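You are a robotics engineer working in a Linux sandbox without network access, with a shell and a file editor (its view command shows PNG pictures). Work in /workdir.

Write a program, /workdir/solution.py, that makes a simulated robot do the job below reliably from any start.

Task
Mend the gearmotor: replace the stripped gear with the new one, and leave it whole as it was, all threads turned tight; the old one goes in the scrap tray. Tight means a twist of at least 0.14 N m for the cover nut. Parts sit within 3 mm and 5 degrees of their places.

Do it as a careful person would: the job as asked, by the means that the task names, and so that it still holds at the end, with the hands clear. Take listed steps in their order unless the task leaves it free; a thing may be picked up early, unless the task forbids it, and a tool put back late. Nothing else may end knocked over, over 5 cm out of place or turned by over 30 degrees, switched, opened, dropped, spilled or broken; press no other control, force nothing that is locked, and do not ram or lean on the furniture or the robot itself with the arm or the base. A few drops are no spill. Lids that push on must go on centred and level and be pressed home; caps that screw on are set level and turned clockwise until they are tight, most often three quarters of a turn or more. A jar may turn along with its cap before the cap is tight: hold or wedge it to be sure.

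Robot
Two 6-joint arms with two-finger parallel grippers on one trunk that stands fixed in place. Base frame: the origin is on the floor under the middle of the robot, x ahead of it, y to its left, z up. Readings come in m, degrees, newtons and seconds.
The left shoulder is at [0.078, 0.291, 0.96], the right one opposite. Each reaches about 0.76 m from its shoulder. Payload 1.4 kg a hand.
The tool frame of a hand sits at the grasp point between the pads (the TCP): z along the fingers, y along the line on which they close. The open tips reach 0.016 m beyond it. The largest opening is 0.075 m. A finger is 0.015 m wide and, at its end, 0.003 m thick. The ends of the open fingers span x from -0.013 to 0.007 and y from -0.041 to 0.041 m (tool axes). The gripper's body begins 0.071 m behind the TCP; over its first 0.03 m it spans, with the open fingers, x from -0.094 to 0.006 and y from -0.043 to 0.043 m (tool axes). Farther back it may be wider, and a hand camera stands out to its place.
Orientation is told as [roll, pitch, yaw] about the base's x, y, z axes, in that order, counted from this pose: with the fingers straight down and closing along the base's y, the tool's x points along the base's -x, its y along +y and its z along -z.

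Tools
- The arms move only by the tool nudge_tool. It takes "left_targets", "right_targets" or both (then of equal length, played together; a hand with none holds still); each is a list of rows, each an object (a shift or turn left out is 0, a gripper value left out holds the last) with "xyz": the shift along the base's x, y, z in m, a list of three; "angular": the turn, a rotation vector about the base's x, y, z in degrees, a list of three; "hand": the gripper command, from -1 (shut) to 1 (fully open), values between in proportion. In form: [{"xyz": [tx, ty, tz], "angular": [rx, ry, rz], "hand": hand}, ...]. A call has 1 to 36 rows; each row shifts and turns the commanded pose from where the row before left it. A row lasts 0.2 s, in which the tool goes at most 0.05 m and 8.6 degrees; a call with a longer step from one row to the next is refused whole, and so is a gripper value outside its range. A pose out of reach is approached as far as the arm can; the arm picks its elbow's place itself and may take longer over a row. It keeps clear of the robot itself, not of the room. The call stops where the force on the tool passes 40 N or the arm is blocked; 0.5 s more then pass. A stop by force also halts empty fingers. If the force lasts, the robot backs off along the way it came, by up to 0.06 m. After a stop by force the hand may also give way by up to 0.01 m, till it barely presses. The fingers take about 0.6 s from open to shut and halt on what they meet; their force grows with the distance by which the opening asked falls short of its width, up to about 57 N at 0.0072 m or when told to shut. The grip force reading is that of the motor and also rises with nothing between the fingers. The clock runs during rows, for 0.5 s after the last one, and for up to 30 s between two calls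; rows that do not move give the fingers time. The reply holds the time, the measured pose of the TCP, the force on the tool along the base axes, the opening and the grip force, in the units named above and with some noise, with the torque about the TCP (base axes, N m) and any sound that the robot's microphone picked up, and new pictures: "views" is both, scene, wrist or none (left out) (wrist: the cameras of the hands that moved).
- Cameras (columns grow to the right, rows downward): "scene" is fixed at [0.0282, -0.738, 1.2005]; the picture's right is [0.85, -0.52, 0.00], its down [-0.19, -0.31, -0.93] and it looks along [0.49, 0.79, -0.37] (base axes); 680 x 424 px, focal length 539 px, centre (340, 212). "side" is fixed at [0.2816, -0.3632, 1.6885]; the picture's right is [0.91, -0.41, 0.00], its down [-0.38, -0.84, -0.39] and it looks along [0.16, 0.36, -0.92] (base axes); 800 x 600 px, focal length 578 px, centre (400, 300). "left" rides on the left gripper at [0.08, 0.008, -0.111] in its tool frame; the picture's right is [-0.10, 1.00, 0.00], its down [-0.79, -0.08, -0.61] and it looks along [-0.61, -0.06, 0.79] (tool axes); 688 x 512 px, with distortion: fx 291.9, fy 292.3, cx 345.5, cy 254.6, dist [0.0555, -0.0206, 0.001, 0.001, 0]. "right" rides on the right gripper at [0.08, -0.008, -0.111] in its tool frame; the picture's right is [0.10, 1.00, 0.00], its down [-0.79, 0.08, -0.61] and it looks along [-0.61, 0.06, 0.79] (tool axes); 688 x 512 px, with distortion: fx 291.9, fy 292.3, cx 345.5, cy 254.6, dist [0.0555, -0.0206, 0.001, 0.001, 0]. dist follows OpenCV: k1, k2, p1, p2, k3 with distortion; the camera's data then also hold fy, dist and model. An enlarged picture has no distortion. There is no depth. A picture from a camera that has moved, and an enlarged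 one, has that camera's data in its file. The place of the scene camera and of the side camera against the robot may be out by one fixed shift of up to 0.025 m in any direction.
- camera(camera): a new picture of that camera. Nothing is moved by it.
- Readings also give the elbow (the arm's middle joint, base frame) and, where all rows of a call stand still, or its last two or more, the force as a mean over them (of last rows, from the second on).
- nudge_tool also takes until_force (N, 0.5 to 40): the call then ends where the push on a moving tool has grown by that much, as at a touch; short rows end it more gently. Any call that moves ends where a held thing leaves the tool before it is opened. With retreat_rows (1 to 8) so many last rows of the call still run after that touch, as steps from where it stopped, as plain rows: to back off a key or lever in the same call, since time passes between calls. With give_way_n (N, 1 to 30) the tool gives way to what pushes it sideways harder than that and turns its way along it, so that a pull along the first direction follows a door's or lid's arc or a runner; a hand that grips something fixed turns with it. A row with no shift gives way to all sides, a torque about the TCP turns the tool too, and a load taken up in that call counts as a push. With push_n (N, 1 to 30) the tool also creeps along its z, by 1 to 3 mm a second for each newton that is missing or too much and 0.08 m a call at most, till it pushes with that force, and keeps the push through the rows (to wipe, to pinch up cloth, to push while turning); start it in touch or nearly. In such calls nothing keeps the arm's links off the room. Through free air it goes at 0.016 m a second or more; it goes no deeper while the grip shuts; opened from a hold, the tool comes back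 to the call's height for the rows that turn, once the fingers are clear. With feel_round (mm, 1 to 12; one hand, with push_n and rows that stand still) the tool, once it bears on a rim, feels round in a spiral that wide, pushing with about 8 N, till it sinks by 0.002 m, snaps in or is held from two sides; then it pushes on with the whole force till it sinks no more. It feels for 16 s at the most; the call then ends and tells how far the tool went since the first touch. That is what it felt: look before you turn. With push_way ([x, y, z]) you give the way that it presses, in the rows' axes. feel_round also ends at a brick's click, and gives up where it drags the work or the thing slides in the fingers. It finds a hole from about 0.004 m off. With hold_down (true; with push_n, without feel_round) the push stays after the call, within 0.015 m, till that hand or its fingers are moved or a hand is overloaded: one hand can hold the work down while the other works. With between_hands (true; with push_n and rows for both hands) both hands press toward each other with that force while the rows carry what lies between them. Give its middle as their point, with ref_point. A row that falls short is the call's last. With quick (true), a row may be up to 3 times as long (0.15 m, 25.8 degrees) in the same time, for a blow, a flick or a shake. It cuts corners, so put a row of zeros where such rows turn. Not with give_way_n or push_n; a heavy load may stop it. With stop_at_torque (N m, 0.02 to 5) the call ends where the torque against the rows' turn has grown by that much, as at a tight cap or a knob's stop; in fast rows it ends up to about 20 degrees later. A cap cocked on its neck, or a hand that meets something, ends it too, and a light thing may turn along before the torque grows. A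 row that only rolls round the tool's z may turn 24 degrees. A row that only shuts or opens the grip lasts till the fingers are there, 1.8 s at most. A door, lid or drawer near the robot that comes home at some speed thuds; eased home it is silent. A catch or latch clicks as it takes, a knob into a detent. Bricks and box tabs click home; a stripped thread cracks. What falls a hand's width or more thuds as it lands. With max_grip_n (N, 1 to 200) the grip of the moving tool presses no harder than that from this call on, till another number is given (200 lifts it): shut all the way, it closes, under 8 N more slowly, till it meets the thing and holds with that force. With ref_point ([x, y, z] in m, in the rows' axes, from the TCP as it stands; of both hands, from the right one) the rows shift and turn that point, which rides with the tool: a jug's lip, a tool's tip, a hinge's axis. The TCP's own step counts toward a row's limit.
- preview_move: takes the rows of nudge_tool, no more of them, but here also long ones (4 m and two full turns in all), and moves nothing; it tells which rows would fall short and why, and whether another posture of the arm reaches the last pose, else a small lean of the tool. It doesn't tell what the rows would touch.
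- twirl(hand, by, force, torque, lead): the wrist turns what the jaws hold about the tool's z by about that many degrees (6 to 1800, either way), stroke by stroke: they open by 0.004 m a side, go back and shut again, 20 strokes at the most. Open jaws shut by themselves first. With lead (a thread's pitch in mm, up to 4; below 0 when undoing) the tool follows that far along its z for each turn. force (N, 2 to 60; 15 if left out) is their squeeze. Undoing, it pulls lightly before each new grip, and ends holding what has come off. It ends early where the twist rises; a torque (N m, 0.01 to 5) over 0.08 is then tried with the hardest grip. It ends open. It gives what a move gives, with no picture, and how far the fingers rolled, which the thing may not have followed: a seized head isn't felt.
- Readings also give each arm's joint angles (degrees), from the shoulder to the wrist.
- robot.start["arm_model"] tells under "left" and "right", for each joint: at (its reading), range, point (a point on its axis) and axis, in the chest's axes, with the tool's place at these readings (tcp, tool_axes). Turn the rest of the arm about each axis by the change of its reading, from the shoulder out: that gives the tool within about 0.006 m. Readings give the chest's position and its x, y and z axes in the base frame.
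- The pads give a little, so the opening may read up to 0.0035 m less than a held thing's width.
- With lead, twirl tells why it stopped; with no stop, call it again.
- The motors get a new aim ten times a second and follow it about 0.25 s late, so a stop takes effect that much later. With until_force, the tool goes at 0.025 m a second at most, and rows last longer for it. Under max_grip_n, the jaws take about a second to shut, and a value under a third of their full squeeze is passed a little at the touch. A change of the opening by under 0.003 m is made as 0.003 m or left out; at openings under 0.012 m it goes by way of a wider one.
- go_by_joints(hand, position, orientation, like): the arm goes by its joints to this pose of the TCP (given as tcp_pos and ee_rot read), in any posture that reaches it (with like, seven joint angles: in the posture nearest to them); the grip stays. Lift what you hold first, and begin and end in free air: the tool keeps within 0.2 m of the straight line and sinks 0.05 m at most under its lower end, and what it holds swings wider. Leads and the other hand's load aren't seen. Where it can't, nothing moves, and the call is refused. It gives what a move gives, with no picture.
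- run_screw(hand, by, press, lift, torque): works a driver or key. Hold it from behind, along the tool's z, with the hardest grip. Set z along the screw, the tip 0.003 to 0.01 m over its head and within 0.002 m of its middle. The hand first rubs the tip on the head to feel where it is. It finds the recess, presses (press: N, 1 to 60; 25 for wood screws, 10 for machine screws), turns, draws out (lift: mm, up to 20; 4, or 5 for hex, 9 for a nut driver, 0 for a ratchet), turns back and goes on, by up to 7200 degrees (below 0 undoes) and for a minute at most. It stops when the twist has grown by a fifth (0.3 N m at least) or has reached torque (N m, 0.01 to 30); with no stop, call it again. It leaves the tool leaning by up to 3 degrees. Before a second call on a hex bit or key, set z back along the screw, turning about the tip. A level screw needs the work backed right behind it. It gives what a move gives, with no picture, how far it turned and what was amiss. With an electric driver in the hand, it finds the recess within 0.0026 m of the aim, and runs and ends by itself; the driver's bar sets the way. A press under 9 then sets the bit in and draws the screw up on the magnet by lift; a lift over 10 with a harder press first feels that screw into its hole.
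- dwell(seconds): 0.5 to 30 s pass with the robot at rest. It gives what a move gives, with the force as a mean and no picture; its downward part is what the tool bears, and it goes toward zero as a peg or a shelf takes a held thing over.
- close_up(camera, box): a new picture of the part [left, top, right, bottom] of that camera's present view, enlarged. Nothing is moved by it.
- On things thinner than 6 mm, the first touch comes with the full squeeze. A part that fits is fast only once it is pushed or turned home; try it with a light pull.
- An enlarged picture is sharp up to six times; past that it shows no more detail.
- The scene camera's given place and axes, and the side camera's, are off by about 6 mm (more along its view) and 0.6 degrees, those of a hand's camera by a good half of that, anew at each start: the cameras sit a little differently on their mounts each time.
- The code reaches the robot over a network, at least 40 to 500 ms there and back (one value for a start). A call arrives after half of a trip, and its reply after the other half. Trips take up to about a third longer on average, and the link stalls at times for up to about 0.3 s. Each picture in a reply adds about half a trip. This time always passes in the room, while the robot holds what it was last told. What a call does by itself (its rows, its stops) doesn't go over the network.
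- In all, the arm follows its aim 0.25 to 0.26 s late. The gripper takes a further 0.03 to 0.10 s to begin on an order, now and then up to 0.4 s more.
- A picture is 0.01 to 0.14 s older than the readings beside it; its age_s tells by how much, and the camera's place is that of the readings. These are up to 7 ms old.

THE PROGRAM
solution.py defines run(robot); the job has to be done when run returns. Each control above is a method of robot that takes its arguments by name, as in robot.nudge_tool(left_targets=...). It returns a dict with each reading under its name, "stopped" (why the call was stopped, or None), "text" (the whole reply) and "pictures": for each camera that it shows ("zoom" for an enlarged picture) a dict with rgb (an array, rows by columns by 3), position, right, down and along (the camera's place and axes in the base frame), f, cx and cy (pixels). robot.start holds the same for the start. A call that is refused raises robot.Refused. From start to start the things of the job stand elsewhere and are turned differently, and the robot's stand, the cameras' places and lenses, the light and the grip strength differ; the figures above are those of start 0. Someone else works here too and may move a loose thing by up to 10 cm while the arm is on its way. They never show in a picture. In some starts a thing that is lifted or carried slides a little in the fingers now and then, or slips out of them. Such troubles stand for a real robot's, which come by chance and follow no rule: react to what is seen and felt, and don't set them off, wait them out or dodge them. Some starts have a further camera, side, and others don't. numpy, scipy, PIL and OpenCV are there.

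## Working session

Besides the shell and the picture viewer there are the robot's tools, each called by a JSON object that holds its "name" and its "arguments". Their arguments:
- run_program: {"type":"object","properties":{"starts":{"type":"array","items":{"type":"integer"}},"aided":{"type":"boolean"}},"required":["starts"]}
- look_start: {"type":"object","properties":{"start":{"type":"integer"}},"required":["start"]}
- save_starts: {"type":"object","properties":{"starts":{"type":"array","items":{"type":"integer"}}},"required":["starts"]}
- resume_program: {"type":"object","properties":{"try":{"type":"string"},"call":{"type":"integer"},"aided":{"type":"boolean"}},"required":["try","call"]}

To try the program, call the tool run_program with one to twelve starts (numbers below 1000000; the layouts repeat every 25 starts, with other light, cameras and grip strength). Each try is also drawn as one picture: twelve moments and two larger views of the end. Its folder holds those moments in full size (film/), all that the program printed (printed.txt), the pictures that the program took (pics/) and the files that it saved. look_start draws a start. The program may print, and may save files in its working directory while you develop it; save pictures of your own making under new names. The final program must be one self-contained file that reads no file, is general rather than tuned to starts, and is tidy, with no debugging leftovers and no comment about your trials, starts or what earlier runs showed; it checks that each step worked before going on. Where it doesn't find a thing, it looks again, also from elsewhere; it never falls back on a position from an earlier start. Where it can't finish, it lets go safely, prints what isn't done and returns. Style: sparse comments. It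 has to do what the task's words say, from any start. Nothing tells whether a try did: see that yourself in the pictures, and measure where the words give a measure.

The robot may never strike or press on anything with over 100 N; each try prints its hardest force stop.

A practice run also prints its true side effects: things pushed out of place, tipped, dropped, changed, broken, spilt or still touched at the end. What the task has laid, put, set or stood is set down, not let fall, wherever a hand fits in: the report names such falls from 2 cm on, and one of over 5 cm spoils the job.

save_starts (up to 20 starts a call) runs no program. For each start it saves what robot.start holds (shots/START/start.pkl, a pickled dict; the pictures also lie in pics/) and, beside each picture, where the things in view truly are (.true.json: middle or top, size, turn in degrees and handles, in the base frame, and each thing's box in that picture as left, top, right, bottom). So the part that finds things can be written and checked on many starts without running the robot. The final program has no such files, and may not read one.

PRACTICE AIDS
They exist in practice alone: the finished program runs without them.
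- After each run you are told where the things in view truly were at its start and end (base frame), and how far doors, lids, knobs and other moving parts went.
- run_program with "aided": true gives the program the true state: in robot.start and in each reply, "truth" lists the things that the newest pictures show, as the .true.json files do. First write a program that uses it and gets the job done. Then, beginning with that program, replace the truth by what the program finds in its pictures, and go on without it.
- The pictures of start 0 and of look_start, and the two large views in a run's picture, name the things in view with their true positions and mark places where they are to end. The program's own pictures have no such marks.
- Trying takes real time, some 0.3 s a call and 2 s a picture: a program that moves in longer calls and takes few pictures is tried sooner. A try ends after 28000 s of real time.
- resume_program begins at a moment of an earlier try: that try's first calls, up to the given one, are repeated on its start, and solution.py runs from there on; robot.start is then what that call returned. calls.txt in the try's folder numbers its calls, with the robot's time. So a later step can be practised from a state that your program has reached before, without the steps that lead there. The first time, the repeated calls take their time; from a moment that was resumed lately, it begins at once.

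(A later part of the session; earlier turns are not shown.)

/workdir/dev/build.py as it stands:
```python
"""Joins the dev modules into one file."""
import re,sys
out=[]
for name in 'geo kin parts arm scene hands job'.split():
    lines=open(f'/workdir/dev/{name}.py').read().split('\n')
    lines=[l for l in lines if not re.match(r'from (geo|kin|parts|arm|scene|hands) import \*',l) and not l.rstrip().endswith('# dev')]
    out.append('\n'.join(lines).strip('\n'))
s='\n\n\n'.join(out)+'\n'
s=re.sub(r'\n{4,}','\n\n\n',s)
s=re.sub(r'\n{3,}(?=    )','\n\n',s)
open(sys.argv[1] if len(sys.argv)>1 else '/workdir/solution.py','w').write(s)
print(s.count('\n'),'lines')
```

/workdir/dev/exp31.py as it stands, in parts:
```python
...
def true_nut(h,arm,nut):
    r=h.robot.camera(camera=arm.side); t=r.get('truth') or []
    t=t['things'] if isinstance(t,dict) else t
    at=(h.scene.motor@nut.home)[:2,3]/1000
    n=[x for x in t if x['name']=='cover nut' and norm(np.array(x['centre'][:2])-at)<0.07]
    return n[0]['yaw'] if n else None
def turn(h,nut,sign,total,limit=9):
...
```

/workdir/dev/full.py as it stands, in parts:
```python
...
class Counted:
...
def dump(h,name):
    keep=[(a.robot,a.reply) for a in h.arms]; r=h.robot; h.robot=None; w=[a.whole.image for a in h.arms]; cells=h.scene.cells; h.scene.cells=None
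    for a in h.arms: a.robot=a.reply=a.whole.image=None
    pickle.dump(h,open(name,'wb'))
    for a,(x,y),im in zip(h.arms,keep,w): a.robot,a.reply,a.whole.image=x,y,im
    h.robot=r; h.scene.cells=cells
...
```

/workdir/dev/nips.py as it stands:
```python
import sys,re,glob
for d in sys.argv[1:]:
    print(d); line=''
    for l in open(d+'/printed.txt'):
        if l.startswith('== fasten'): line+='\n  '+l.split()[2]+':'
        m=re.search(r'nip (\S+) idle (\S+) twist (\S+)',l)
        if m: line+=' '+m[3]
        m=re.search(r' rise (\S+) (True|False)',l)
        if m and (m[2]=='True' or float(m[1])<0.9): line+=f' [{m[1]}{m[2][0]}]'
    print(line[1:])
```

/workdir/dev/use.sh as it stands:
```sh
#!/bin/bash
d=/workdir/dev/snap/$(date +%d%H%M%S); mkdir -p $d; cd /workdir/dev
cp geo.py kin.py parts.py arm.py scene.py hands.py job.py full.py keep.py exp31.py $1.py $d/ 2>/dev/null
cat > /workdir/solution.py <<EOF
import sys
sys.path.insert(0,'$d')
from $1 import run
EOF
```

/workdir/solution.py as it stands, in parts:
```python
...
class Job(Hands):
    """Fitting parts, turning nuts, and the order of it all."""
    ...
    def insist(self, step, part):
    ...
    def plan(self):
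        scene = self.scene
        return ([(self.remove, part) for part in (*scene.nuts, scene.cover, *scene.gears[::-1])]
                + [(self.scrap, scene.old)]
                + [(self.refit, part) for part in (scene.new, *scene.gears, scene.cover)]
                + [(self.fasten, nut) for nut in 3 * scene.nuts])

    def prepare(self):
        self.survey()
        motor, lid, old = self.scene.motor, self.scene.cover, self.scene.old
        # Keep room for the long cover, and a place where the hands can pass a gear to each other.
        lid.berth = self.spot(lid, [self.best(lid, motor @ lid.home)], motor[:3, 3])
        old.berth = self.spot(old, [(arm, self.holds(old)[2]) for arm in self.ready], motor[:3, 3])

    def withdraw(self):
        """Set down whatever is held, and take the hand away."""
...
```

{"name": "resume_program", "arguments": {"try": "040_start231", "call": 569, "aided": true}}

```text
start 231: the program ran to its end; ended at 1702 s after 303 calls; force stops 0; side effects: none; picture: runs/045_start231/film.png
truly, at the start (base frame, m): new gear middle [0.582, 0.218, 0.747], turned -110.0 degrees; black gear middle [0.51, 0.261, 0.807], turned -90.0 degrees; blue gear middle [0.51, 0.235, 0.814], turned -90.0 degrees; gold gear middle [0.51, 0.208, 0.821], turned -90.0 degrees; output gear middle [0.51, 0.179, 0.839], turned -90.0 degrees; gear cover plate middle [0.51, 0.23, 0.841], turned -90.0 degrees; cover nut middle [0.51, 0.328, 0.845], turned -90.0 degrees; cover nut middle [0.51, 0.132, 0.845], turned -90.0 degrees; stripped gear middle [0.51, 0.287, 0.8], turned -90.0 degrees; scrap tray top [0.51, -0.15, 0.744], turned -90.0 degrees; scrap tray middle [0.51, -0.15, 0.757], turned -90.0 degrees
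truly, at the end (base frame, m): new gear middle [0.51, 0.287, 0.8], turned -155.0 degrees; black gear middle [0.51, 0.261, 0.807], turned -56.0 degrees; blue gear middle [0.51, 0.235, 0.814], turned -86.0 degrees; gold gear middle [0.51, 0.207, 0.821], turned -85.0 degrees; output gear middle [0.51, 0.179, 0.839], turned -89.0 degrees; gear cover plate middle [0.51, 0.23, 0.841], turned -90.0 degrees; cover nut middle [0.51, 0.328, 0.845], turned -173.0 degrees; cover nut middle [0.51, 0.132, 0.845], turned -114.0 degrees; stripped gear middle [0.51, -0.158, 0.751], turned -44.0 degrees; scrap tray top [0.51, -0.15, 0.744], turned -90.0 degrees; leaflet middle [0.749, 0.213, 0.873], turned -86.0 degrees; scrap tray middle [0.51, -0.15, 0.757], turned -90.0 degrees
 75.  101. -110.]
   fix left True  0.84 maha 1.4 dtool [0.23 1.27 0.86] [ 0.19 -0.16  0.13] [  2.  44.  64.  76.  81. 108.]
   stroke left 10 -106 114
RES first nut tighten idle -0.01 start -172.0 0.15@-172.0 0.18@-173.0 0.31@-173.0 end -173.0
   choose second nut l0:-0.10 l10:1.30 l20:1.10 l30:0.90 l40:0.75
   fix left True  0.85 maha 0.5 dtool [-0.55  0.95 -0.87] [0.14 0.2  0.12] [-21.  51.  53.  66.  91.  -5.]
   fix left True  0.81 maha 2.8 dtool [-0.3  -2.11  0.95] [-0.19 -0.12 -0.23] [ -20.   53.   49.   81.  101. -104.]
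   fix left True  0.81 maha 1.5 dtool [ 0.76  1.45 -0.36] [ 0.22 -0.11  0.14] [-21.  54.  48.  81.  81.  94.]
   stroke left 10 -116 84
RES second nut tighten idle 0.01 start -105.0 0.19@-105.0 0.10@-105.0 0.17@-105.0 0.31@-106.0 0.37@-107.0 0.30@-107.0 0.24@-108.0 0.12@-108.0 0.10@-108.0 0.29@-108.0 0.37@-109.0 0.36@-110.0 0.29@-111.0 0.21@-111.0 0.15@-111.0 0.16@-111.0 0.32@-112.0 0.37@-113.0 0.27@-113.0 0.29@-114.0 0.19@-114.0 0.14@-114.0 end -114.0
DONE



............................................................................................................................................................................................................................................................................................................................................................................................................................................................................................................................................................................................................................................................................................................................................................................................................................................................................................................................................................................................................................................................................................................................................................................................................................................................................................................................................................................................................................................................................................................................................................
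```

```bash
cd /workdir; python dev/build.py; for d in $(ls -d runs/045*); do echo $d; grep -h "RES\|Error\|DONE\|Trouble" $d/printed.txt; python dev/nips.py $d; grep -i "crack" $d/printed.txt | head -3; done
```

```text
1821 lines
runs/045_start231
RES after second pass True True
RES waited 300 s
RES first nut tighten idle 0.02 start -170.0 0.11@-170.0 0.20@-170.0 0.29@-171.0 end -172.0
RES second undone
RES first nut tighten idle 0.02 start -172.0 0.08@-172.0 0.18@-172.0 0.31@-172.0 end -172.0
RES second done again
RES first nut tighten idle -0.01 start -172.0 0.15@-172.0 0.18@-173.0 0.31@-173.0 end -173.0
RES second nut tighten idle 0.01 start -105.0 0.19@-105.0 0.10@-105.0 0.17@-105.0 0.31@-106.0 0.37@-107.0 0.30@-107.0 0.24@-108.0 0.12@-108.0 0.10@-108.0 0.29@-108.0 0.37@-109.0 0.36@-110.0 0.29@-111.0 0.21@-111.0 0.15@-111.0 0.16@-111.0 0.32@-112.0 0.37@-113.0 0.27@-113.0 0.29@-114.0 0.19@-114.0 0.14@-114.0 end -114.0
DONE
runs/045_start231
  first: 0.17 0.19 0.24 0.27
  second: 0.32 0.32
  first:
  second:
  first:
  second:
  second: [0.44F] [0.44T] 0.11 0.12 0.15 0.12 0.12 0.12 0.14 0.17 0.26 0.36
```

```bash
cd /workdir/dev; cat > exp33.py <<'EOF'
from exp31 import *
class Logged(Job):
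    def shot(self,*a): pass
    def check_seat(self,arm,part):
        Job.check_seat(self,arm,part)
        if part in self.scene.nuts: print('RES left',part.name,'at',true_nut(self,arm,part))
    def circle(self,arm,nut,*a):
        r=Job.circle(self,arm,nut,*a)
        if nut.seated: print('RES met',nut.name,'at',true_nut(self,arm,nut))
        return r
def run(robot):
    robot=Counted(robot); h=Logged(robot)
    try:
        h.prepare()
        for k,step in enumerate(h.plan()):
            dump(h,f'state{k}.pkl'); print(f'STEP {k} call {robot.n}',flush=True)
            h.insist(*step)
        print('RES done',[n.tight for n in h.scene.nuts])
        for nut in h.scene.nuts: turn(h,nut,1,50)
        print('DONE')
    except Exception: traceback.print_exc(file=__import__('sys').stdout)
    try: h.withdraw()
    except Exception: traceback.print_exc(file=__import__('sys').stdout)
    print('\n'*3+'.'*1500)
EOF
cp ../solution.py old/solution_v11.py; bash use.sh exp33
```

```text
(no output)
```

{"name": "run_program", "arguments": {"starts": [250,251,253,254,257,258,260,261,262,264,265,267], "aided": true}}

```text
start 250: the program ran to its end; ended at 1307 s after 801 calls; force stops 0; side effects: none; picture: runs/046_start250/film.png
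truly, at the start (base frame, m): new gear middle [0.375, -0.094, 0.747], turned 123.0 degrees; black gear middle [0.51, 0.111, 0.807], turned -90.0 degrees; blue gear middle [0.51, 0.085, 0.814], turned -90.0 degrees; gold gear middle [0.51, 0.058, 0.821], turned -90.0 degrees; output gear middle [0.51, 0.029, 0.839], turned -90.0 degrees; gear cover plate middle [0.51, 0.08, 0.841], turned -90.0 degrees; cover nut middle [0.51, 0.178, 0.845], turned -90.0 degrees; cover nut middle [0.51, -0.018, 0.845], turned -90.0 degrees; stripped gear middle [0.51, 0.137, 0.8], turned -90.0 degrees; scrap tray top [0.51, -0.3, 0.744], turned -90.0 degrees; scrap tray middle [0.51, -0.3, 0.757], turned -90.0 degrees
truly, at the end (base frame, m): new gear middle [0.51, 0.137, 0.8], turned 124.0 degrees; black gear middle [0.51, 0.111, 0.807], turned -24.0 degrees; blue gear middle [0.51, 0.085, 0.814], turned -87.0 degrees; gold gear middle [0.51, 0.058, 0.821], turned -85.0 degrees; output gear middle [0.51, 0.029, 0.839], turned -90.0 degrees; gear cover plate middle [0.51, 0.08, 0.841], turned -90.0 degrees; cover nut middle [0.51, 0.178, 0.846], turned -138.0 degrees; cover nut middle [0.51, -0.018, 0.845], turned 141.0 degrees; stripped gear middle [0.526, -0.305, 0.751], turned -107.0 degrees; scrap tray top [0.51, -0.3, 0.744], turned -90.0 degrees; scrap tray middle [0.51, -0.3, 0.757], turned -90.0 degrees
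] [ -14.   43.   66.   70.   99. -109.]
   fix left True  0.85 maha 2.2 dtool [2.13 0.22 1.28] [ 0.05 -0.57  0.13] [-17.  44.  63.  74.  81. 113.]
   stroke left 10 -130 95
RES met first nut at 173.0
RES first nut undo idle -0.02 start 173.0 -0.22@175.0 -0.17@-179.0 -0.12@-174.0 -0.10@-169.0 -0.04@-164.0 -0.05@-159.0 0.00@-153.0 0.01@-148.0 -0.02@-143.0 -0.03@-138.0 end -138.0
   choose second nut l30:0.35 l40:0.35 r20:0.50 r30:0.65 r40:0.55
   fix right True  0.85 maha 2.8 dtool [-0.81 -1.2   0.19] [-0.09  0.3  -0.2 ] [33. 37. 80. 28. 90.  1.]
   fix right True  0.95 maha 1.9 dtool [-1.16  0.68  0.31] [0.07 0.06 0.28] [ 28.  59.  39.  71. 119. -76.]
   fix right True  0.89 maha 1.7 dtool [ 1.38  0.75 -0.01] [ 0.08 -0.33  0.06] [39. 56. 43. 68. 60. 77.]
   stroke right 30 -36 109
RES met second nut at 135.0
RES second nut undo idle -0.02 start 135.0 -0.21@137.0 -0.20@138.0 -0.17@138.0 -0.10@139.0 0.01@139.0 -0.12@139.0 -0.23@139.0 -0.31@140.0 -0.20@141.0 -0.18@141.0 end 141.0
DONE



.........................................................................................................................................................................................................................................................................................................................................................................................................................................................................................................................................................................................................................................................................................................................................................................................................................................................................................................................................................................................................................................................................................................................................................................................................................................................................................................................................................................................................................................................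...................................................................................................

start 251: the program ran to its end; ended at 1319 s after 692 calls; force stops 0; side effects: none; picture: runs/046_start251/film.png
truly, at the start (base frame, m): new gear middle [0.468, -0.029, 0.747], turned -23.0 degrees; black gear middle [0.46, 0.211, 0.807], turned -90.0 degrees; blue gear middle [0.46, 0.185, 0.814], turned -90.0 degrees; gold gear middle [0.46, 0.158, 0.821], turned -90.0 degrees; output gear middle [0.46, 0.129, 0.839], turned -90.0 degrees; gear cover plate middle [0.46, 0.18, 0.841], turned -90.0 degrees; cover nut middle [0.46, 0.278, 0.845], turned -90.0 degrees; cover nut middle [0.46, 0.082, 0.845], turned -90.0 degrees; stripped gear middle [0.46, 0.237, 0.8], turned -90.0 degrees; scrap tray top [0.46, -0.2, 0.744], turned -90.0 degrees; scrap tray middle [0.46, -0.2, 0.757], turned -90.0 degrees
truly, at the end (base frame, m): new gear middle [0.46, 0.237, 0.8], turned -82.0 degrees; black gear middle [0.46, 0.211, 0.807], turned -84.0 degrees; blue gear middle [0.46, 0.185, 0.814], turned -152.0 degrees; gold gear middle [0.46, 0.158, 0.821], turned -84.0 degrees; output gear middle [0.46, 0.129, 0.839], turned -90.0 degrees; gear cover plate middle [0.46, 0.18, 0.841], turned -90.0 degrees; cover nut middle [0.46, 0.278, 0.846], turned -16.0 degrees; cover nut middle [0.46, 0.082, 0.846], turned -26.0 degrees; stripped gear middle [0.454, -0.198, 0.751], turned -23.0 degrees; scrap tray top [0.46, -0.2, 0.744], turned -90.0 degrees; scrap tray middle [0.46, -0.2, 0.757], turned -90.0 degrees
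  58.   89. -109.]
   fix left True  0.9 maha 0.6 dtool [0.6  0.24 0.33] [ 0.07 -0.12 -0.01] [ -8.  27.  93.  59.  87. 109.]
   stroke left 0 -118 112
RES met first nut at -64.0
RES first nut undo idle -0.03 start -64.0 -0.11@-61.0 -0.13@-57.0 -0.05@-51.0 -0.03@-46.0 -0.03@-41.0 -0.02@-36.0 0.03@-31.0 -0.01@-26.0 -0.00@-21.0 -0.00@-16.0 end -16.0
   choose second nut l0:0.70 l10:1.65 l20:1.40 l30:1.15 l40:0.90 r30:-0.10 r40:0.15
   fix left True  0.92 maha 1.9 dtool [-0.35  1.51 -0.5 ] [0.19 0.19 0.33] [-28.  41.  69.  57.  88.  -0.]
   fix left True  0.88 maha 0.9 dtool [ 0.8  -1.43  0.56] [-0.23 -0.25 -0.13] [ -27.   43.   66.   72.   97. -109.]
   fix left True  0.84 maha 3.4 dtool [ 1.91  1.28 -0.69] [ 0.24 -0.33 -0.08] [-29.  43.  65.  73.  78. 109.]
   stroke left 10 -139 81
RES met second nut at -77.0
RES second nut undo idle -0.03 start -77.0 -0.22@-74.0 -0.16@-69.0 -0.15@-63.0 -0.07@-58.0 -0.08@-53.0 0.02@-48.0 -0.03@-42.0 0.02@-37.0 -0.02@-32.0 -0.01@-26.0 end -26.0
DONE



.........................................................................................................................................................................................................................................................................................................................................................................................................................................................................................................................................................................................................................................................................................................................................................................................................................................................................................................................................................................................................................................................................................................................................................................................................................................................................................................................................................................................................................................................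...................................................................................................

start 253: the program ran to its end; ended at 1215 s after 740 calls; force stops 0; side effects: none; picture: runs/046_start253/film.png
truly, at the start (base frame, m): new gear middle [0.382, 0.076, 0.747], turned 103.0 degrees; black gear middle [0.51, 0.161, 0.807], turned -90.0 degrees; blue gear middle [0.51, 0.135, 0.814], turned -90.0 degrees; gold gear middle [0.51, 0.108, 0.821], turned -90.0 degrees; output gear middle [0.51, 0.079, 0.839], turned -90.0 degrees; gear cover plate middle [0.51, 0.13, 0.841], turned -90.0 degrees; cover nut middle [0.51, 0.228, 0.845], turned -90.0 degrees; cover nut middle [0.51, 0.032, 0.845], turned -90.0 degrees; stripped gear middle [0.51, 0.187, 0.8], turned -90.0 degrees; scrap tray top [0.51, -0.25, 0.744], turned -90.0 degrees; scrap tray middle [0.51, -0.25, 0.757], turned -90.0 degrees
truly, at the end (base frame, m): new gear middle [0.51, 0.187, 0.8], turned 1.0 degrees; black gear middle [0.51, 0.161, 0.807], turned -84.0 degrees; blue gear middle [0.51, 0.135, 0.814], turned -25.0 degrees; gold gear middle [0.51, 0.108, 0.821], turned -83.0 degrees; output gear middle [0.51, 0.079, 0.839], turned -88.0 degrees; gear cover plate middle [0.51, 0.129, 0.841], turned -90.0 degrees; cover nut middle [0.51, 0.228, 0.845], turned -128.0 degrees; cover nut middle [0.51, 0.032, 0.846], turned 5.0 degrees; stripped gear middle [0.51, -0.255, 0.751], turned -24.0 degrees; scrap tray top [0.51, -0.25, 0.744], turned -90.0 degrees; scrap tray middle [0.51, -0.25, 0.757], turned -90.0 degrees
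8.   46.   62.   77.   99. -110.]
   fix left True  0.89 maha 2.3 dtool [2.16 1.16 1.09] [ 0.13 -0.52  0.24] [-10.  46.  61.  77.  80. 108.]
   stroke left 10 -118 102
RES met first nut at -178.0
RES first nut undo idle -0.02 start -178.0 -0.23@-175.0 -0.22@-170.0 -0.17@-165.0 -0.15@-160.0 -0.11@-154.0 -0.07@-149.0 -0.04@-144.0 -0.07@-138.0 -0.04@-133.0 0.00@-128.0 end -128.0
   choose second nut l20:0.20 l30:0.55 l40:0.50 r30:-0.20 r40:0.10
   fix left True  0.87 maha 2.3 dtool [ 0.12  2.09 -2.29] [0.37 0.17 0.19] [-30.  40.  76.  35.  89.  -0.]
   fix left True  0.84 maha 3.6 dtool [-0.49  0.12 -0.42] [-0.17  0.32 -0.16] [-36.  56.  43.  70. 118. -68.]
   fix left True  0.93 maha 1.3 dtool [ 1.09  1.24 -0.26] [ 0.17 -0.16  0.12] [-25.  58.  41.  71.  61.  67.]
   stroke left 30 -95 35
RES met second nut at -43.0
RES second nut undo idle -0.00 start -43.0 -0.08@-39.0 -0.06@-34.0 -0.05@-29.0 -0.04@-25.0 -0.03@-20.0 -0.02@-15.0 -0.04@-9.0 -0.01@-5.0 -0.05@0.0 -0.03@5.0 end 5.0
DONE



.........................................................................................................................................................................................................................................................................................................................................................................................................................................................................................................................................................................................................................................................................................................................................................................................................................................................................................................................................................................................................................................................................................................................................................................................................................................................................................................................................................................................................................................................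...................................................................................................

start 254: the program ran to its end; ended at 1117 s after 685 calls; force stops 0; side effects: none; picture: runs/046_start254/film.png
truly, at the start (base frame, m): new gear middle [0.375, 0.01, 0.747], turned 57.0 degrees; black gear middle [0.46, 0.111, 0.807], turned -90.0 degrees; blue gear middle [0.46, 0.085, 0.814], turned -90.0 degrees; gold gear middle [0.46, 0.058, 0.821], turned -90.0 degrees; output gear middle [0.46, 0.029, 0.839], turned -90.0 degrees; gear cover plate middle [0.46, 0.08, 0.841], turned -90.0 degrees; cover nut middle [0.46, 0.178, 0.845], turned -90.0 degrees; cover nut middle [0.46, -0.018, 0.845], turned -90.0 degrees; stripped gear middle [0.46, 0.137, 0.8], turned -90.0 degrees; scrap tray top [0.46, -0.3, 0.744], turned -90.0 degrees; scrap tray middle [0.46, -0.3, 0.757], turned -90.0 degrees
truly, at the end (base frame, m): new gear middle [0.46, 0.137, 0.8], turned 56.0 degrees; black gear middle [0.46, 0.111, 0.807], turned -82.0 degrees; blue gear middle [0.46, 0.085, 0.814], turned -162.0 degrees; gold gear middle [0.46, 0.057, 0.821], turned -81.0 degrees; output gear middle [0.46, 0.029, 0.839], turned -91.0 degrees; gear cover plate middle [0.46, 0.08, 0.841], turned -90.0 degrees; cover nut middle [0.46, 0.178, 0.846], turned -15.0 degrees; cover nut middle [0.46, -0.018, 0.846], turned -79.0 degrees; stripped gear middle [0.463, -0.304, 0.751], turned -109.0 degrees; scrap tray top [0.46, -0.3, 0.744], turned -90.0 degrees; scrap tray middle [0.46, -0.3, 0.757], turned -90.0 degrees
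   fix left True  0.8 maha 1.2 dtool [ 1.94 -0.62  1.11] [-0.08 -0.48 -0.11] [-22.  36.  81.  67.  91. 109.]
   stroke left 0 -132 98
RES met first nut at -65.0
RES first nut undo idle -0.02 start -65.0 -0.15@-62.0 -0.11@-57.0 -0.09@-51.0 -0.03@-46.0 -0.00@-41.0 -0.01@-36.0 -0.03@-30.0 -0.00@-25.0 -0.01@-20.0 0.02@-15.0 end -15.0
   choose second nut l20:0.35 l30:0.55 l40:0.55 r0:0.00 r10:1.70 r20:1.20 r30:0.95 r40:0.80
   fix right True  0.8 maha 5.8 dtool [ 0.12 -1.27  0.37] [-0.1   0.05 -0.34] [35. 51. 51. 64. 92. -1.]
   fix right True  0.83 maha 2.9 dtool [ 1.91  0.7  -0.41] [-0.06 -0.49  0.17] [  37.   53.   49.   80.  101. -113.]
   fix right True  0.87 maha 4.4 dtool [ 0.09  2.39 -0.65] [ 0.33 -0.08  0.36] [ 34.  52.  49.  79.  82. 110.]
   stroke right 10 -80 145
RES met second nut at -128.0
RES second nut undo idle -0.02 start -128.0 -0.22@-125.0 -0.18@-120.0 -0.13@-115.0 -0.10@-110.0 -0.14@-105.0 -0.05@-99.0 -0.01@-94.0 -0.03@-89.0 -0.02@-84.0 -0.03@-79.0 end -79.0
DONE



.........................................................................................................................................................................................................................................................................................................................................................................................................................................................................................................................................................................................................................................................................................................................................................................................................................................................................................................................................................................................................................................................................................................................................................................................................................................................................................................................................................................................................................................................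...................................................................................................

start 257: the program ran to its end; ended at 1167 s after 683 calls; force stops 0; side effects: none; picture: runs/046_start257/film.png
truly, at the start (base frame, m): new gear middle [0.293, -0.207, 0.747], turned 95.0 degrees; black gear middle [0.46, 0.111, 0.807], turned -90.0 degrees; blue gear middle [0.46, 0.085, 0.814], turned -90.0 degrees; gold gear middle [0.46, 0.058, 0.821], turned -90.0 degrees; output gear middle [0.46, 0.029, 0.839], turned -90.0 degrees; gear cover plate middle [0.46, 0.08, 0.841], turned -90.0 degrees; cover nut middle [0.46, 0.178, 0.845], turned -90.0 degrees; cover nut middle [0.46, -0.018, 0.845], turned -90.0 degrees; stripped gear middle [0.46, 0.137, 0.8], turned -90.0 degrees; scrap tray top [0.46, -0.3, 0.744], turned -90.0 degrees; scrap tray middle [0.46, -0.3, 0.757], turned -90.0 degrees; leaflet middle [0.681, 0.039, 0.873], turned -100.0 degrees
truly, at the end (base frame, m): new gear middle [0.46, 0.137, 0.8], turned 173.0 degrees; black gear middle [0.46, 0.111, 0.807], turned -85.0 degrees; blue gear middle [0.46, 0.085, 0.814], turned -96.0 degrees; gold gear middle [0.46, 0.058, 0.821], turned -112.0 degrees; output gear middle [0.46, 0.029, 0.839], turned -59.0 degrees; gear cover plate middle [0.46, 0.081, 0.841], turned -90.0 degrees; cover nut middle [0.46, 0.178, 0.845], turned -16.0 degrees; cover nut middle [0.46, -0.018, 0.846], turned -78.0 degrees; stripped gear middle [0.463, -0.302, 0.751], turned -115.0 degrees; scrap tray top [0.46, -0.3, 0.744], turned -90.0 degrees; scrap tray middle [0.46, -0.3, 0.757], turned -90.0 degrees
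]
   fix left True  0.86 maha 1.1 dtool [ 1.22 -0.61 -0.25] [-0.17 -0.22 -0.08] [-23.  29.  90.  58.  90. 109.]
   stroke left 0 -132 98
RES met first nut at -65.0
RES first nut undo idle -0.01 start -65.0 -0.25@-62.0 -0.17@-57.0 -0.18@-52.0 -0.08@-47.0 -0.09@-42.0 -0.07@-36.0 -0.05@-31.0 -0.02@-26.0 -0.02@-21.0 -0.02@-16.0 end -16.0
   choose second nut l20:0.90 l30:0.85 l40:0.70 r0:0.25 r10:1.70 r20:1.35 r30:1.10 r40:0.85
   fix right True  0.88 maha 0.7 dtool [ 0.08 -0.42  0.58] [-0.04 -0.03 -0.04] [36. 47. 57. 59. 92. -0.]
   fix right True  0.83 maha 2.1 dtool [0.71 0.32 0.25] [-0.15 -0.3   0.16] [  37.   48.   55.   74.  101. -112.]
   fix right True  0.86 maha 3.5 dtool [-0.6   1.83  0.79] [ 0.27 -0.05  0.4 ] [ 35.  50.  53.  75.  83. 111.]
   stroke right 10 -74 151
RES met second nut at -124.0
RES second nut undo idle 0.00 start -124.0 -0.12@-123.0 -0.22@-119.0 -0.14@-115.0 -0.10@-109.0 -0.11@-105.0 -0.07@-99.0 -0.07@-94.0 -0.03@-89.0 -0.03@-84.0 0.01@-78.0 end -78.0
DONE



.........................................................................................................................................................................................................................................................................................................................................................................................................................................................................................................................................................................................................................................................................................................................................................................................................................................................................................................................................................................................................................................................................................................................................................................................................................................................................................................................................................................................................................................................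...................................................................................................

start 258: the program ran to its end; ended at 788 s after 453 calls; force stops 0; side effects: none; picture: runs/046_start258/film.png
truly, at the start (base frame, m): new gear middle [0.355, -0.19, 0.747], turned -11.0 degrees; black gear middle [0.41, 0.161, 0.807], turned -90.0 degrees; blue gear middle [0.41, 0.135, 0.814], turned -90.0 degrees; gold gear middle [0.41, 0.108, 0.821], turned -90.0 degrees; output gear middle [0.41, 0.079, 0.839], turned -90.0 degrees; gear cover plate middle [0.41, 0.13, 0.841], turned -90.0 degrees; cover nut middle [0.41, 0.228, 0.845], turned -90.0 degrees; cover nut middle [0.41, 0.032, 0.845], turned -90.0 degrees; stripped gear middle [0.41, 0.187, 0.8], turned -90.0 degrees; scrap tray top [0.439, -0.075, 0.744], turned -71.0 degrees; scrap tray middle [0.439, -0.075, 0.757], turned -71.0 degrees
truly, at the end (base frame, m): new gear middle [0.41, 0.187, 0.8], turned 7.0 degrees; black gear middle [0.41, 0.161, 0.807], turned -25.0 degrees; blue gear middle [0.41, 0.135, 0.814], turned -91.0 degrees; gold gear middle [0.41, 0.108, 0.821], turned 35.0 degrees; output gear middle [0.264, 0.092, 0.758], turned -166.0 degrees; gear cover plate middle [0.322, 0.131, 0.748], turned -90.0 degrees; cover nut middle [0.409, 0.302, 0.746], turned -13.0 degrees; cover nut middle [0.278, 0.011, 0.746], turned 165.0 degrees; stripped gear middle [0.441, -0.078, 0.751], turned -91.0 degrees; scrap tray top [0.439, -0.075, 0.744], turned -71.0 degrees; scrap tray middle [0.439, -0.075, 0.757], turned -71.0 degrees
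 r40:1.38
   choose output gear l0:1.79 l10:1.94 l20:1.89 l30:1.84 l40:1.79 r20:1.82 r30:1.84 r40:1.73
   fix left True  0.79 maha 0.7 dtool [ 0.12 -0.07  0.19] [-0.01 -0.01 -0.04] [-52.   0. 130.  34. 114. -44.]
   sight output gear met 0.82 d [-0.1   0.03 -0.01 -0.11  0.01  0.  ]
   colour 0.92
   follow: ['time: 782.7', "left hand out of reach, approached as far as the arm can: row 4 (row 4: the arm would meet the robot's body; short by 0.007 m and 0.0 degrees)", "left joints allow a turn about the tool's z of: [100.0, 0.0]"] q [-52.47   8.12 138.35  17.61 115.28 -43.6 ] cmd [-51.53  13.84 138.37  13.46 113.81 -44.82] [  0.77  -1.41 -24.67]
Trouble: the left arm fell short.
Traceback (most recent call last):
  File "/workdir/dev/snap/29044148/exp33.py", line 17, in run
    h.insist(*step)
    ~~~~~~~~^^^^^^^
  File "/workdir/dev/snap/29044148/job.py", line 335, in insist
    raise Lost(f'the {part.name} could not be dealt with')
arm.Lost: the output gear could not be dealt with



.........................................................................................................................................................................................................................................................................................................................................................................................................................................................................................................................................................................................................................................................................................................................................................................................................................................................................................................................................................................................................................................................................................................................................................................................................................................................................................................................................................................................................................................................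...................................................................................................

start 260: the program ran to its end; ended at 1065 s after 672 calls; force stops 0; side effects: none; picture: runs/046_start260/film.png
truly, at the start (base frame, m): new gear middle [0.396, 0.313, 0.747], turned -137.0 degrees; black gear middle [0.46, 0.261, 0.807], turned -90.0 degrees; blue gear middle [0.46, 0.235, 0.814], turned -90.0 degrees; gold gear middle [0.46, 0.208, 0.821], turned -90.0 degrees; output gear middle [0.46, 0.179, 0.839], turned -90.0 degrees; gear cover plate middle [0.46, 0.23, 0.841], turned -90.0 degrees; cover nut middle [0.46, 0.328, 0.845], turned -90.0 degrees; cover nut middle [0.46, 0.132, 0.845], turned -90.0 degrees; stripped gear middle [0.46, 0.287, 0.8], turned -90.0 degrees; scrap tray top [0.46, -0.15, 0.744], turned -90.0 degrees; scrap tray middle [0.46, -0.15, 0.757], turned -90.0 degrees; leaflet middle [0.682, 0.157, 0.873], turned -105.0 degrees
truly, at the end (base frame, m): new gear middle [0.46, 0.287, 0.8], turned -137.0 degrees; black gear middle [0.46, 0.261, 0.807], turned -25.0 degrees; blue gear middle [0.46, 0.235, 0.814], turned -97.0 degrees; gold gear middle [0.46, 0.208, 0.821], turned -86.0 degrees; output gear middle [0.46, 0.179, 0.839], turned -90.0 degrees; gear cover plate middle [0.46, 0.23, 0.841], turned -90.0 degrees; cover nut middle [0.46, 0.328, 0.845], turned -50.0 degrees; cover nut middle [0.46, 0.132, 0.845], turned -25.0 degrees; stripped gear middle [0.467, -0.151, 0.751], turned -122.0 degrees; scrap tray top [0.46, -0.15, 0.744], turned -90.0 degrees; scrap tray middle [0.46, -0.15, 0.757], turned -90.0 degrees
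   94.   59.   89. -109.]
   fix left True  0.94 maha 0.7 dtool [0.75 0.11 0.53] [ 0.1  -0.15 -0.16] [ -2.  27.  93.  59.  89. 109.]
   stroke left 0 -111 119
RES met first nut at -94.0
RES first nut undo idle -0.01 start -94.0 -0.10@-94.0 -0.18@-91.0 -0.17@-87.0 -0.18@-81.0 -0.08@-76.0 -0.04@-71.0 -0.06@-65.0 -0.02@-60.0 -0.03@-55.0 -0.03@-50.0 end -50.0
   choose second nut l0:1.90 l10:1.65 l20:1.40 l30:1.15 l40:0.90 r40:0.00
   fix left True  0.92 maha 0.8 dtool [-0.05  0.6  -0.37] [0.07 0.07 0.25] [-23.  49.  57.  73.  89.   0.]
   fix left True  0.85 maha 0.4 dtool [ 0.58 -0.08  0.74] [-0.06 -0.12  0.1 ] [ -18.   34.   83.   62.   89. -109.]
   fix left True  0.84 maha 0.5 dtool [ 0.46 -0.49 -0.27] [-0.06 -0.06 -0.15] [-28.  34.  83.  62.  89. 110.]
   stroke left 0 -138 92
RES met second nut at -74.0
RES second nut undo idle -0.01 start -74.0 -0.27@-72.0 -0.25@-67.0 -0.19@-61.0 -0.16@-57.0 -0.12@-51.0 -0.10@-46.0 -0.05@-40.0 -0.02@-35.0 -0.03@-30.0 -0.01@-25.0 end -25.0
DONE



.........................................................................................................................................................................................................................................................................................................................................................................................................................................................................................................................................................................................................................................................................................................................................................................................................................................................................................................................................................................................................................................................................................................................................................................................................................................................................................................................................................................................................................................................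...................................................................................................

start 261: the program ran to its end; ended at 1138 s after 686 calls; force stops 0; side effects: none; picture: runs/046_start261/film.png
truly, at the start (base frame, m): new gear middle [0.483, -0.089, 0.747], turned -26.0 degrees; black gear middle [0.51, 0.211, 0.807], turned -90.0 degrees; blue gear middle [0.51, 0.185, 0.814], turned -90.0 degrees; gold gear middle [0.51, 0.158, 0.821], turned -90.0 degrees; output gear middle [0.51, 0.129, 0.839], turned -90.0 degrees; gear cover plate middle [0.51, 0.18, 0.841], turned -90.0 degrees; cover nut middle [0.51, 0.278, 0.845], turned -90.0 degrees; cover nut middle [0.51, 0.082, 0.845], turned -90.0 degrees; stripped gear middle [0.51, 0.237, 0.8], turned -90.0 degrees; scrap tray top [0.51, -0.2, 0.744], turned -90.0 degrees; scrap tray middle [0.51, -0.2, 0.757], turned -90.0 degrees; leaflet middle [0.685, 0.168, 0.873], turned -97.0 degrees
truly, at the end (base frame, m): new gear middle [0.51, 0.237, 0.8], turned 19.0 degrees; black gear middle [0.51, 0.211, 0.807], turned -84.0 degrees; blue gear middle [0.51, 0.185, 0.814], turned -87.0 degrees; gold gear middle [0.51, 0.157, 0.821], turned -84.0 degrees; output gear middle [0.51, 0.129, 0.839], turned -90.0 degrees; gear cover plate middle [0.509, 0.179, 0.841], turned -90.0 degrees; cover nut middle [0.51, 0.278, 0.846], turned -35.0 degrees; cover nut middle [0.51, 0.082, 0.846], turned -50.0 degrees; stripped gear middle [0.507, -0.207, 0.751], turned -27.0 degrees; scrap tray top [0.51, -0.2, 0.744], turned -90.0 degrees; scrap tray middle [0.51, -0.2, 0.757], turned -90.0 degrees
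.28 -0.08] [  -1.   43.   67.   73.   98. -109.]
   fix left True  0.87 maha 2.4 dtool [1.25 1.67 0.84] [ 0.26 -0.31  0.24] [ -3.  43.  66.  74.  79. 108.]
   stroke left 10 -112 108
RES met first nut at -85.0
RES first nut undo idle -0.01 start -85.0 -0.23@-82.0 -0.19@-76.0 -0.13@-71.0 -0.13@-66.0 -0.01@-61.0 -0.02@-55.0 -0.02@-50.0 -0.02@-45.0 -0.02@-40.0 -0.05@-35.0 end -35.0
   choose second nut l20:0.95 l30:0.80 l40:0.65 r40:-0.15
   fix left True  0.89 maha 2.8 dtool [-1.04  2.    0.08] [0.28 0.27 0.09] [-25.  43.  68.  50.  88.  -2.]
   fix left True  0.87 maha 1.5 dtool [ 0.18 -0.17 -0.46] [-0.03 -0.04  0.01] [-27.  57.  40.  80. 108. -87.]
   fix left True  0.85 maha 0.5 dtool [-0.15  0.72 -0.73] [0.14 0.1  0.05] [-22.  55.  44.  77.  68.  77.]
   stroke left 20 -100 55
RES met second nut at -98.0
RES second nut undo idle -0.00 start -98.0 -0.21@-96.0 -0.15@-91.0 -0.18@-86.0 -0.09@-81.0 -0.14@-76.0 -0.14@-70.0 -0.09@-66.0 -0.07@-60.0 -0.02@-55.0 -0.03@-50.0 end -50.0
DONE



.........................................................................................................................................................................................................................................................................................................................................................................................................................................................................................................................................................................................................................................................................................................................................................................................................................................................................................................................................................................................................................................................................................................................................................................................................................................................................................................................................................................................................................................................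...................................................................................................

start 262: the program ran to its end; ended at 1305 s after 702 calls; force stops 0; side effects: none; picture: runs/046_start262/film.png
truly, at the start (base frame, m): new gear middle [0.374, 0.115, 0.747], turned -87.0 degrees; black gear middle [0.46, 0.061, 0.807], turned -90.0 degrees; blue gear middle [0.46, 0.035, 0.814], turned -90.0 degrees; gold gear middle [0.46, 0.008, 0.821], turned -90.0 degrees; output gear middle [0.46, -0.021, 0.839], turned -90.0 degrees; gear cover plate middle [0.46, 0.03, 0.841], turned -90.0 degrees; cover nut middle [0.46, 0.128, 0.845], turned -90.0 degrees; cover nut middle [0.46, -0.068, 0.845], turned -90.0 degrees; stripped gear middle [0.46, 0.087, 0.8], turned -90.0 degrees; scrap tray top [0.46, -0.35, 0.744], turned -90.0 degrees; scrap tray middle [0.46, -0.35, 0.757], turned -90.0 degrees
truly, at the end (base frame, m): new gear middle [0.46, 0.087, 0.8], turned -86.0 degrees; black gear middle [0.46, 0.061, 0.807], turned -86.0 degrees; blue gear middle [0.46, 0.035, 0.814], turned -92.0 degrees; gold gear middle [0.46, 0.008, 0.821], turned -156.0 degrees; output gear middle [0.46, -0.021, 0.839], turned -88.0 degrees; gear cover plate middle [0.46, 0.03, 0.841], turned -90.0 degrees; cover nut middle [0.46, 0.128, 0.846], turned -22.0 degrees; cover nut middle [0.46, -0.068, 0.846], turned -117.0 degrees; stripped gear middle [0.465, -0.354, 0.751], turned -90.0 degrees; scrap tray top [0.46, -0.35, 0.744], turned -90.0 degrees; scrap tray middle [0.46, -0.35, 0.757], turned -90.0 degrees
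fix left True  0.85 maha 0.3 dtool [ 0.75 -0.35 -0.08] [-0.02 -0.17 -0.05] [-29.  33.  84.  60.  89. 109.]
   stroke left 0 -139 91
RES met first nut at -73.0
RES first nut undo idle -0.01 start -73.0 -0.28@-70.0 -0.20@-65.0 -0.16@-60.0 -0.11@-54.0 -0.07@-49.0 -0.04@-43.0 -0.04@-38.0 -0.05@-33.0 -0.07@-28.0 -0.02@-22.0 end -22.0
   choose second nut l20:-0.20 l30:0.40 l40:0.40 r0:0.40 r10:1.65 r20:1.40 r30:1.10 r40:0.85
   fix right True  0.87 maha 1.0 dtool [-0.22 -0.6   0.77] [-0.05  0.03 -0.13] [31. 44. 64. 60. 90.  0.]
   fix right True  0.81 maha 1.9 dtool [1.36 0.76 0.11] [-0.03 -0.38  0.09] [  32.   45.   62.   74.   99. -109.]
   fix right True  0.89 maha 5.9 dtool [0.05 3.08 1.98] [ 0.56 -0.23  0.35] [ 30.  45.  62.  74.  80. 109.]
   stroke right 10 -79 141
RES met second nut at -167.0
RES second nut undo idle 0.00 start -167.0 -0.26@-164.0 -0.22@-159.0 -0.23@-154.0 -0.15@-149.0 -0.10@-143.0 -0.08@-138.0 -0.08@-132.0 -0.03@-127.0 -0.07@-122.0 -0.03@-117.0 end -117.0
DONE



.........................................................................................................................................................................................................................................................................................................................................................................................................................................................................................................................................................................................................................................................................................................................................................................................................................................................................................................................................................................................................................................................................................................................................................................................................................................................................................................................................................................................................................................................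...................................................................................................

start 264: the program ran to its end; ended at 1303 s after 805 calls; force stops 0; side effects: none; picture: runs/046_start264/film.png
truly, at the start (base frame, m): new gear middle [0.402, 0.024, 0.747], turned 26.0 degrees; black gear middle [0.51, 0.211, 0.807], turned -90.0 degrees; blue gear middle [0.51, 0.185, 0.814], turned -90.0 degrees; gold gear middle [0.51, 0.158, 0.821], turned -90.0 degrees; output gear middle [0.51, 0.129, 0.839], turned -90.0 degrees; gear cover plate middle [0.51, 0.18, 0.841], turned -90.0 degrees; cover nut middle [0.51, 0.278, 0.845], turned -90.0 degrees; cover nut middle [0.51, 0.082, 0.845], turned -90.0 degrees; stripped gear middle [0.51, 0.237, 0.8], turned -90.0 degrees; scrap tray top [0.51, -0.2, 0.744], turned -90.0 degrees; scrap tray middle [0.51, -0.2, 0.757], turned -90.0 degrees
truly, at the end (base frame, m): new gear middle [0.51, 0.237, 0.8], turned -36.0 degrees; black gear middle [0.51, 0.211, 0.807], turned -88.0 degrees; blue gear middle [0.51, 0.185, 0.814], turned -56.0 degrees; gold gear middle [0.51, 0.158, 0.821], turned -82.0 degrees; output gear middle [0.51, 0.129, 0.839], turned -90.0 degrees; gear cover plate middle [0.51, 0.18, 0.841], turned -90.0 degrees; cover nut middle [0.51, 0.278, 0.846], turned -120.0 degrees; cover nut middle [0.51, 0.082, 0.846], turned -147.0 degrees; stripped gear middle [0.509, -0.207, 0.751], turned -44.0 degrees; scrap tray top [0.51, -0.2, 0.744], turned -90.0 degrees; scrap tray middle [0.51, -0.2, 0.757], turned -90.0 degrees
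.   54.   83.  101. -105.]
   fix left True  0.9 maha 1.3 dtool [0.91 0.85 1.01] [ 0.21 -0.26 -0.03] [ -4.  50.  54.  83.  81. 103.]
   stroke left 10 -107 103
RES met first nut at -170.0
RES first nut undo idle -0.00 start -170.0 -0.17@-167.0 -0.21@-161.0 -0.13@-156.0 -0.07@-151.0 -0.07@-145.0 -0.02@-140.0 -0.08@-135.0 -0.05@-130.0 -0.03@-125.0 -0.02@-120.0 end -120.0
   choose second nut l20:0.50 l30:0.60 l40:0.55 r40:-0.05
   fix left True  0.86 maha 1.3 dtool [ 0.74  1.33 -0.38] [ 0.16 -0.07  0.16] [-25.  38.  80.  37.  89.  -1.]
   fix left True  0.87 maha 1.7 dtool [-0.89  0.36  0.18] [-0.03  0.25 -0.08] [-31.  56.  44.  76. 120. -74.]
   fix left True  0.86 maha 1.8 dtool [-1.02  1.12 -1.5 ] [0.24 0.36 0.11] [-19.  58.  40.  79.  61.  73.]
   stroke left 30 -95 45
RES met second nut at 163.0
RES second nut undo idle -0.03 start 163.0 -0.34@167.0 -0.16@171.0 -0.15@177.0 -0.12@-178.0 -0.09@-173.0 -0.11@-168.0 -0.06@-163.0 -0.03@-158.0 -0.05@-153.0 -0.01@-147.0 end -147.0
DONE



.........................................................................................................................................................................................................................................................................................................................................................................................................................................................................................................................................................................................................................................................................................................................................................................................................................................................................................................................................................................................................................................................................................................................................................................................................................................................................................................................................................................................................................................................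...................................................................................................

start 265: the program ran to its end; ended at 1423 s after 837 calls; force stops 0; side effects: none; picture: runs/046_start265/film.png
truly, at the start (base frame, m): new gear middle [0.446, 0.024, 0.747], turned 9.0 degrees; black gear middle [0.51, 0.111, 0.807], turned -90.0 degrees; blue gear middle [0.51, 0.085, 0.814], turned -90.0 degrees; gold gear middle [0.51, 0.058, 0.821], turned -90.0 degrees; output gear middle [0.51, 0.029, 0.839], turned -90.0 degrees; gear cover plate middle [0.51, 0.08, 0.841], turned -90.0 degrees; cover nut middle [0.51, 0.178, 0.845], turned -90.0 degrees; cover nut middle [0.51, -0.018, 0.845], turned -90.0 degrees; stripped gear middle [0.51, 0.137, 0.8], turned -90.0 degrees; scrap tray top [0.536, -0.174, 0.744], turned -61.0 degrees; scrap tray middle [0.536, -0.174, 0.757], turned -61.0 degrees
truly, at the end (base frame, m): new gear middle [0.51, 0.137, 0.8], turned -37.0 degrees; black gear middle [0.51, 0.111, 0.807], turned -23.0 degrees; blue gear middle [0.51, 0.085, 0.814], turned -9.0 degrees; gold gear middle [0.51, 0.058, 0.821], turned -84.0 degrees; output gear middle [0.51, 0.029, 0.839], turned -90.0 degrees; gear cover plate middle [0.509, 0.08, 0.841], turned -90.0 degrees; cover nut middle [0.51, 0.178, 0.846], turned -134.0 degrees; cover nut middle [0.51, -0.018, 0.845], turned -65.0 degrees; stripped gear middle [0.532, -0.171, 0.751], turned -89.0 degrees; scrap tray top [0.536, -0.174, 0.744], turned -61.0 degrees; scrap tray middle [0.536, -0.174, 0.757], turned -61.0 degrees
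15.   46.   60.   75.  100. -110.]
   fix left True  0.9 maha 2.0 dtool [2.03 0.16 1.14] [ 0.02 -0.5   0.2 ] [-17.  47.  59.  77.  81. 113.]
   stroke left 10 -125 95
RES met first nut at 176.0
RES first nut undo idle -0.03 start 176.0 -0.19@179.0 -0.15@-176.0 -0.16@-171.0 -0.13@-166.0 -0.08@-161.0 -0.03@-155.0 0.01@-150.0 -0.00@-145.0 -0.02@-140.0 -0.04@-134.0 end -134.0
   choose second nut l30:0.30 l40:0.35 r30:0.35 r40:0.40
   fix left True  0.87 maha 2.4 dtool [ 0.72  1.94 -1.9 ] [0.31 0.06 0.22] [-36.  36.  86.  17.  90.  -1.]
   fix left True  0.82 maha 1.8 dtool [ 0.5   1.14 -1.09] [ 0.15  0.16 -0.05] [-44.  59.  40.  66. 128. -69.]
   fix left True  0.79 maha 0.9 dtool [-0.52 -0.3  -0.95] [-0.02  0.14 -0.07] [-27.  60.  39.  66.  52.  68.]
   stroke left 40 -100 30
RES met second nut at -112.0
RES second nut undo idle -0.01 start -112.0 -0.20@-110.0 -0.17@-105.0 -0.21@-101.0 -0.15@-96.0 -0.09@-90.0 -0.11@-85.0 -0.12@-80.0 -0.08@-75.0 -0.07@-71.0 -0.03@-65.0 end -65.0
DONE



.........................................................................................................................................................................................................................................................................................................................................................................................................................................................................................................................................................................................................................................................................................................................................................................................................................................................................................................................................................................................................................................................................................................................................................................................................................................................................................................................................................................................................................................................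...................................................................................................

start 267: the program ran to its end; ended at 1222 s after 669 calls; force stops 0; side effects: none; picture: runs/046_start267/film.png
truly, at the start (base frame, m): new gear middle [0.452, -0.302, 0.747], turned 170.0 degrees; black gear middle [0.475, -0.176, 0.807], turned -135.0 degrees; blue gear middle [0.456, -0.195, 0.814], turned -135.0 degrees; gold gear middle [0.437, -0.214, 0.821], turned -135.0 degrees; output gear middle [0.416, -0.234, 0.839], turned -135.0 degrees; gear cover plate middle [0.453, -0.198, 0.841], turned -135.0 degrees; cover nut middle [0.522, -0.129, 0.845], turned -135.0 degrees; cover nut middle [0.383, -0.267, 0.845], turned -135.0 degrees; stripped gear middle [0.493, -0.158, 0.8], turned -135.0 degrees; scrap tray top [0.184, -0.467, 0.744], turned -135.0 degrees; scrap tray middle [0.184, -0.467, 0.757], turned -135.0 degrees; leaflet middle [0.544, -0.46, 0.873], turned -129.0 degrees
truly, at the end (base frame, m): new gear middle [0.493, -0.158, 0.8], turned -115.0 degrees; black gear middle [0.474, -0.176, 0.807], turned -133.0 degrees; blue gear middle [0.456, -0.195, 0.814], turned -139.0 degrees; gold gear middle [0.437, -0.214, 0.821], turned -136.0 degrees; output gear middle [0.416, -0.234, 0.839], turned -134.0 degrees; gear cover plate middle [0.452, -0.198, 0.841], turned -135.0 degrees; cover nut middle [0.522, -0.129, 0.846], turned -10.0 degrees; cover nut middle [0.383, -0.267, 0.846], turned -23.0 degrees; stripped gear middle [0.189, -0.465, 0.751], turned -164.0 degrees; scrap tray top [0.184, -0.467, 0.744], turned -135.0 degrees; scrap tray middle [0.184, -0.467, 0.757], turned -135.0 degrees;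 leaflet middle [0.544, -0.46, 0.873], turned -129.0 degrees
[ 21.  56.  42.  80. 101. -89.]
   fix right True  0.88 maha 0.9 dtool [ 0.09  1.25 -0.54] [ 0.17 -0.02  0.17] [19. 55. 44. 81. 81. 98.]
   stroke right 10 -79 111
RES met first nut at -57.0
RES first nut undo idle -0.01 start -57.0 -0.21@-56.0 -0.18@-51.0 -0.17@-47.0 -0.11@-41.0 -0.04@-36.0 -0.05@-31.0 -0.04@-26.0 -0.01@-21.0 0.00@-16.0 -0.05@-10.0 end -10.0
   choose second nut r0:2.00 r10:1.70 r20:1.40 r30:1.15 r40:0.80
   fix right True  0.84 maha 0.9 dtool [-0.03  0.83 -0.14] [ 0.15 -0.01 -0.05] [  5.  22. 100.  56.  91.   1.]
   fix right True  0.87 maha 0.4 dtool [0.25 0.11 0.02] [-0.06 -0.04  0.1 ] [  13.   11.  114.   54.   91. -109.]
   fix right True  0.85 maha 1.2 dtool [ 0.5  -0.02 -0.17] [ 0.07 -0.06 -0.25] [ -1.  10. 116.  52.  91. 113.]
   stroke right 0 -114 121
RES met second nut at -73.0
RES second nut undo idle -0.02 start -73.0 -0.24@-70.0 -0.17@-65.0 -0.11@-60.0 -0.09@-54.0 -0.06@-49.0 -0.04@-44.0 -0.01@-39.0 -0.04@-34.0 -0.03@-29.0 -0.04@-23.0 end -23.0
DONE



............................................................................................................................................................................................................................................................................................................................................................................................................................................................................................................................................................................................................................................................................................................................................................................................................................................................................................................................................................................................................................................................................................................................................................................................................................................................................................................................................................................................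................................................................................................................................................................
```

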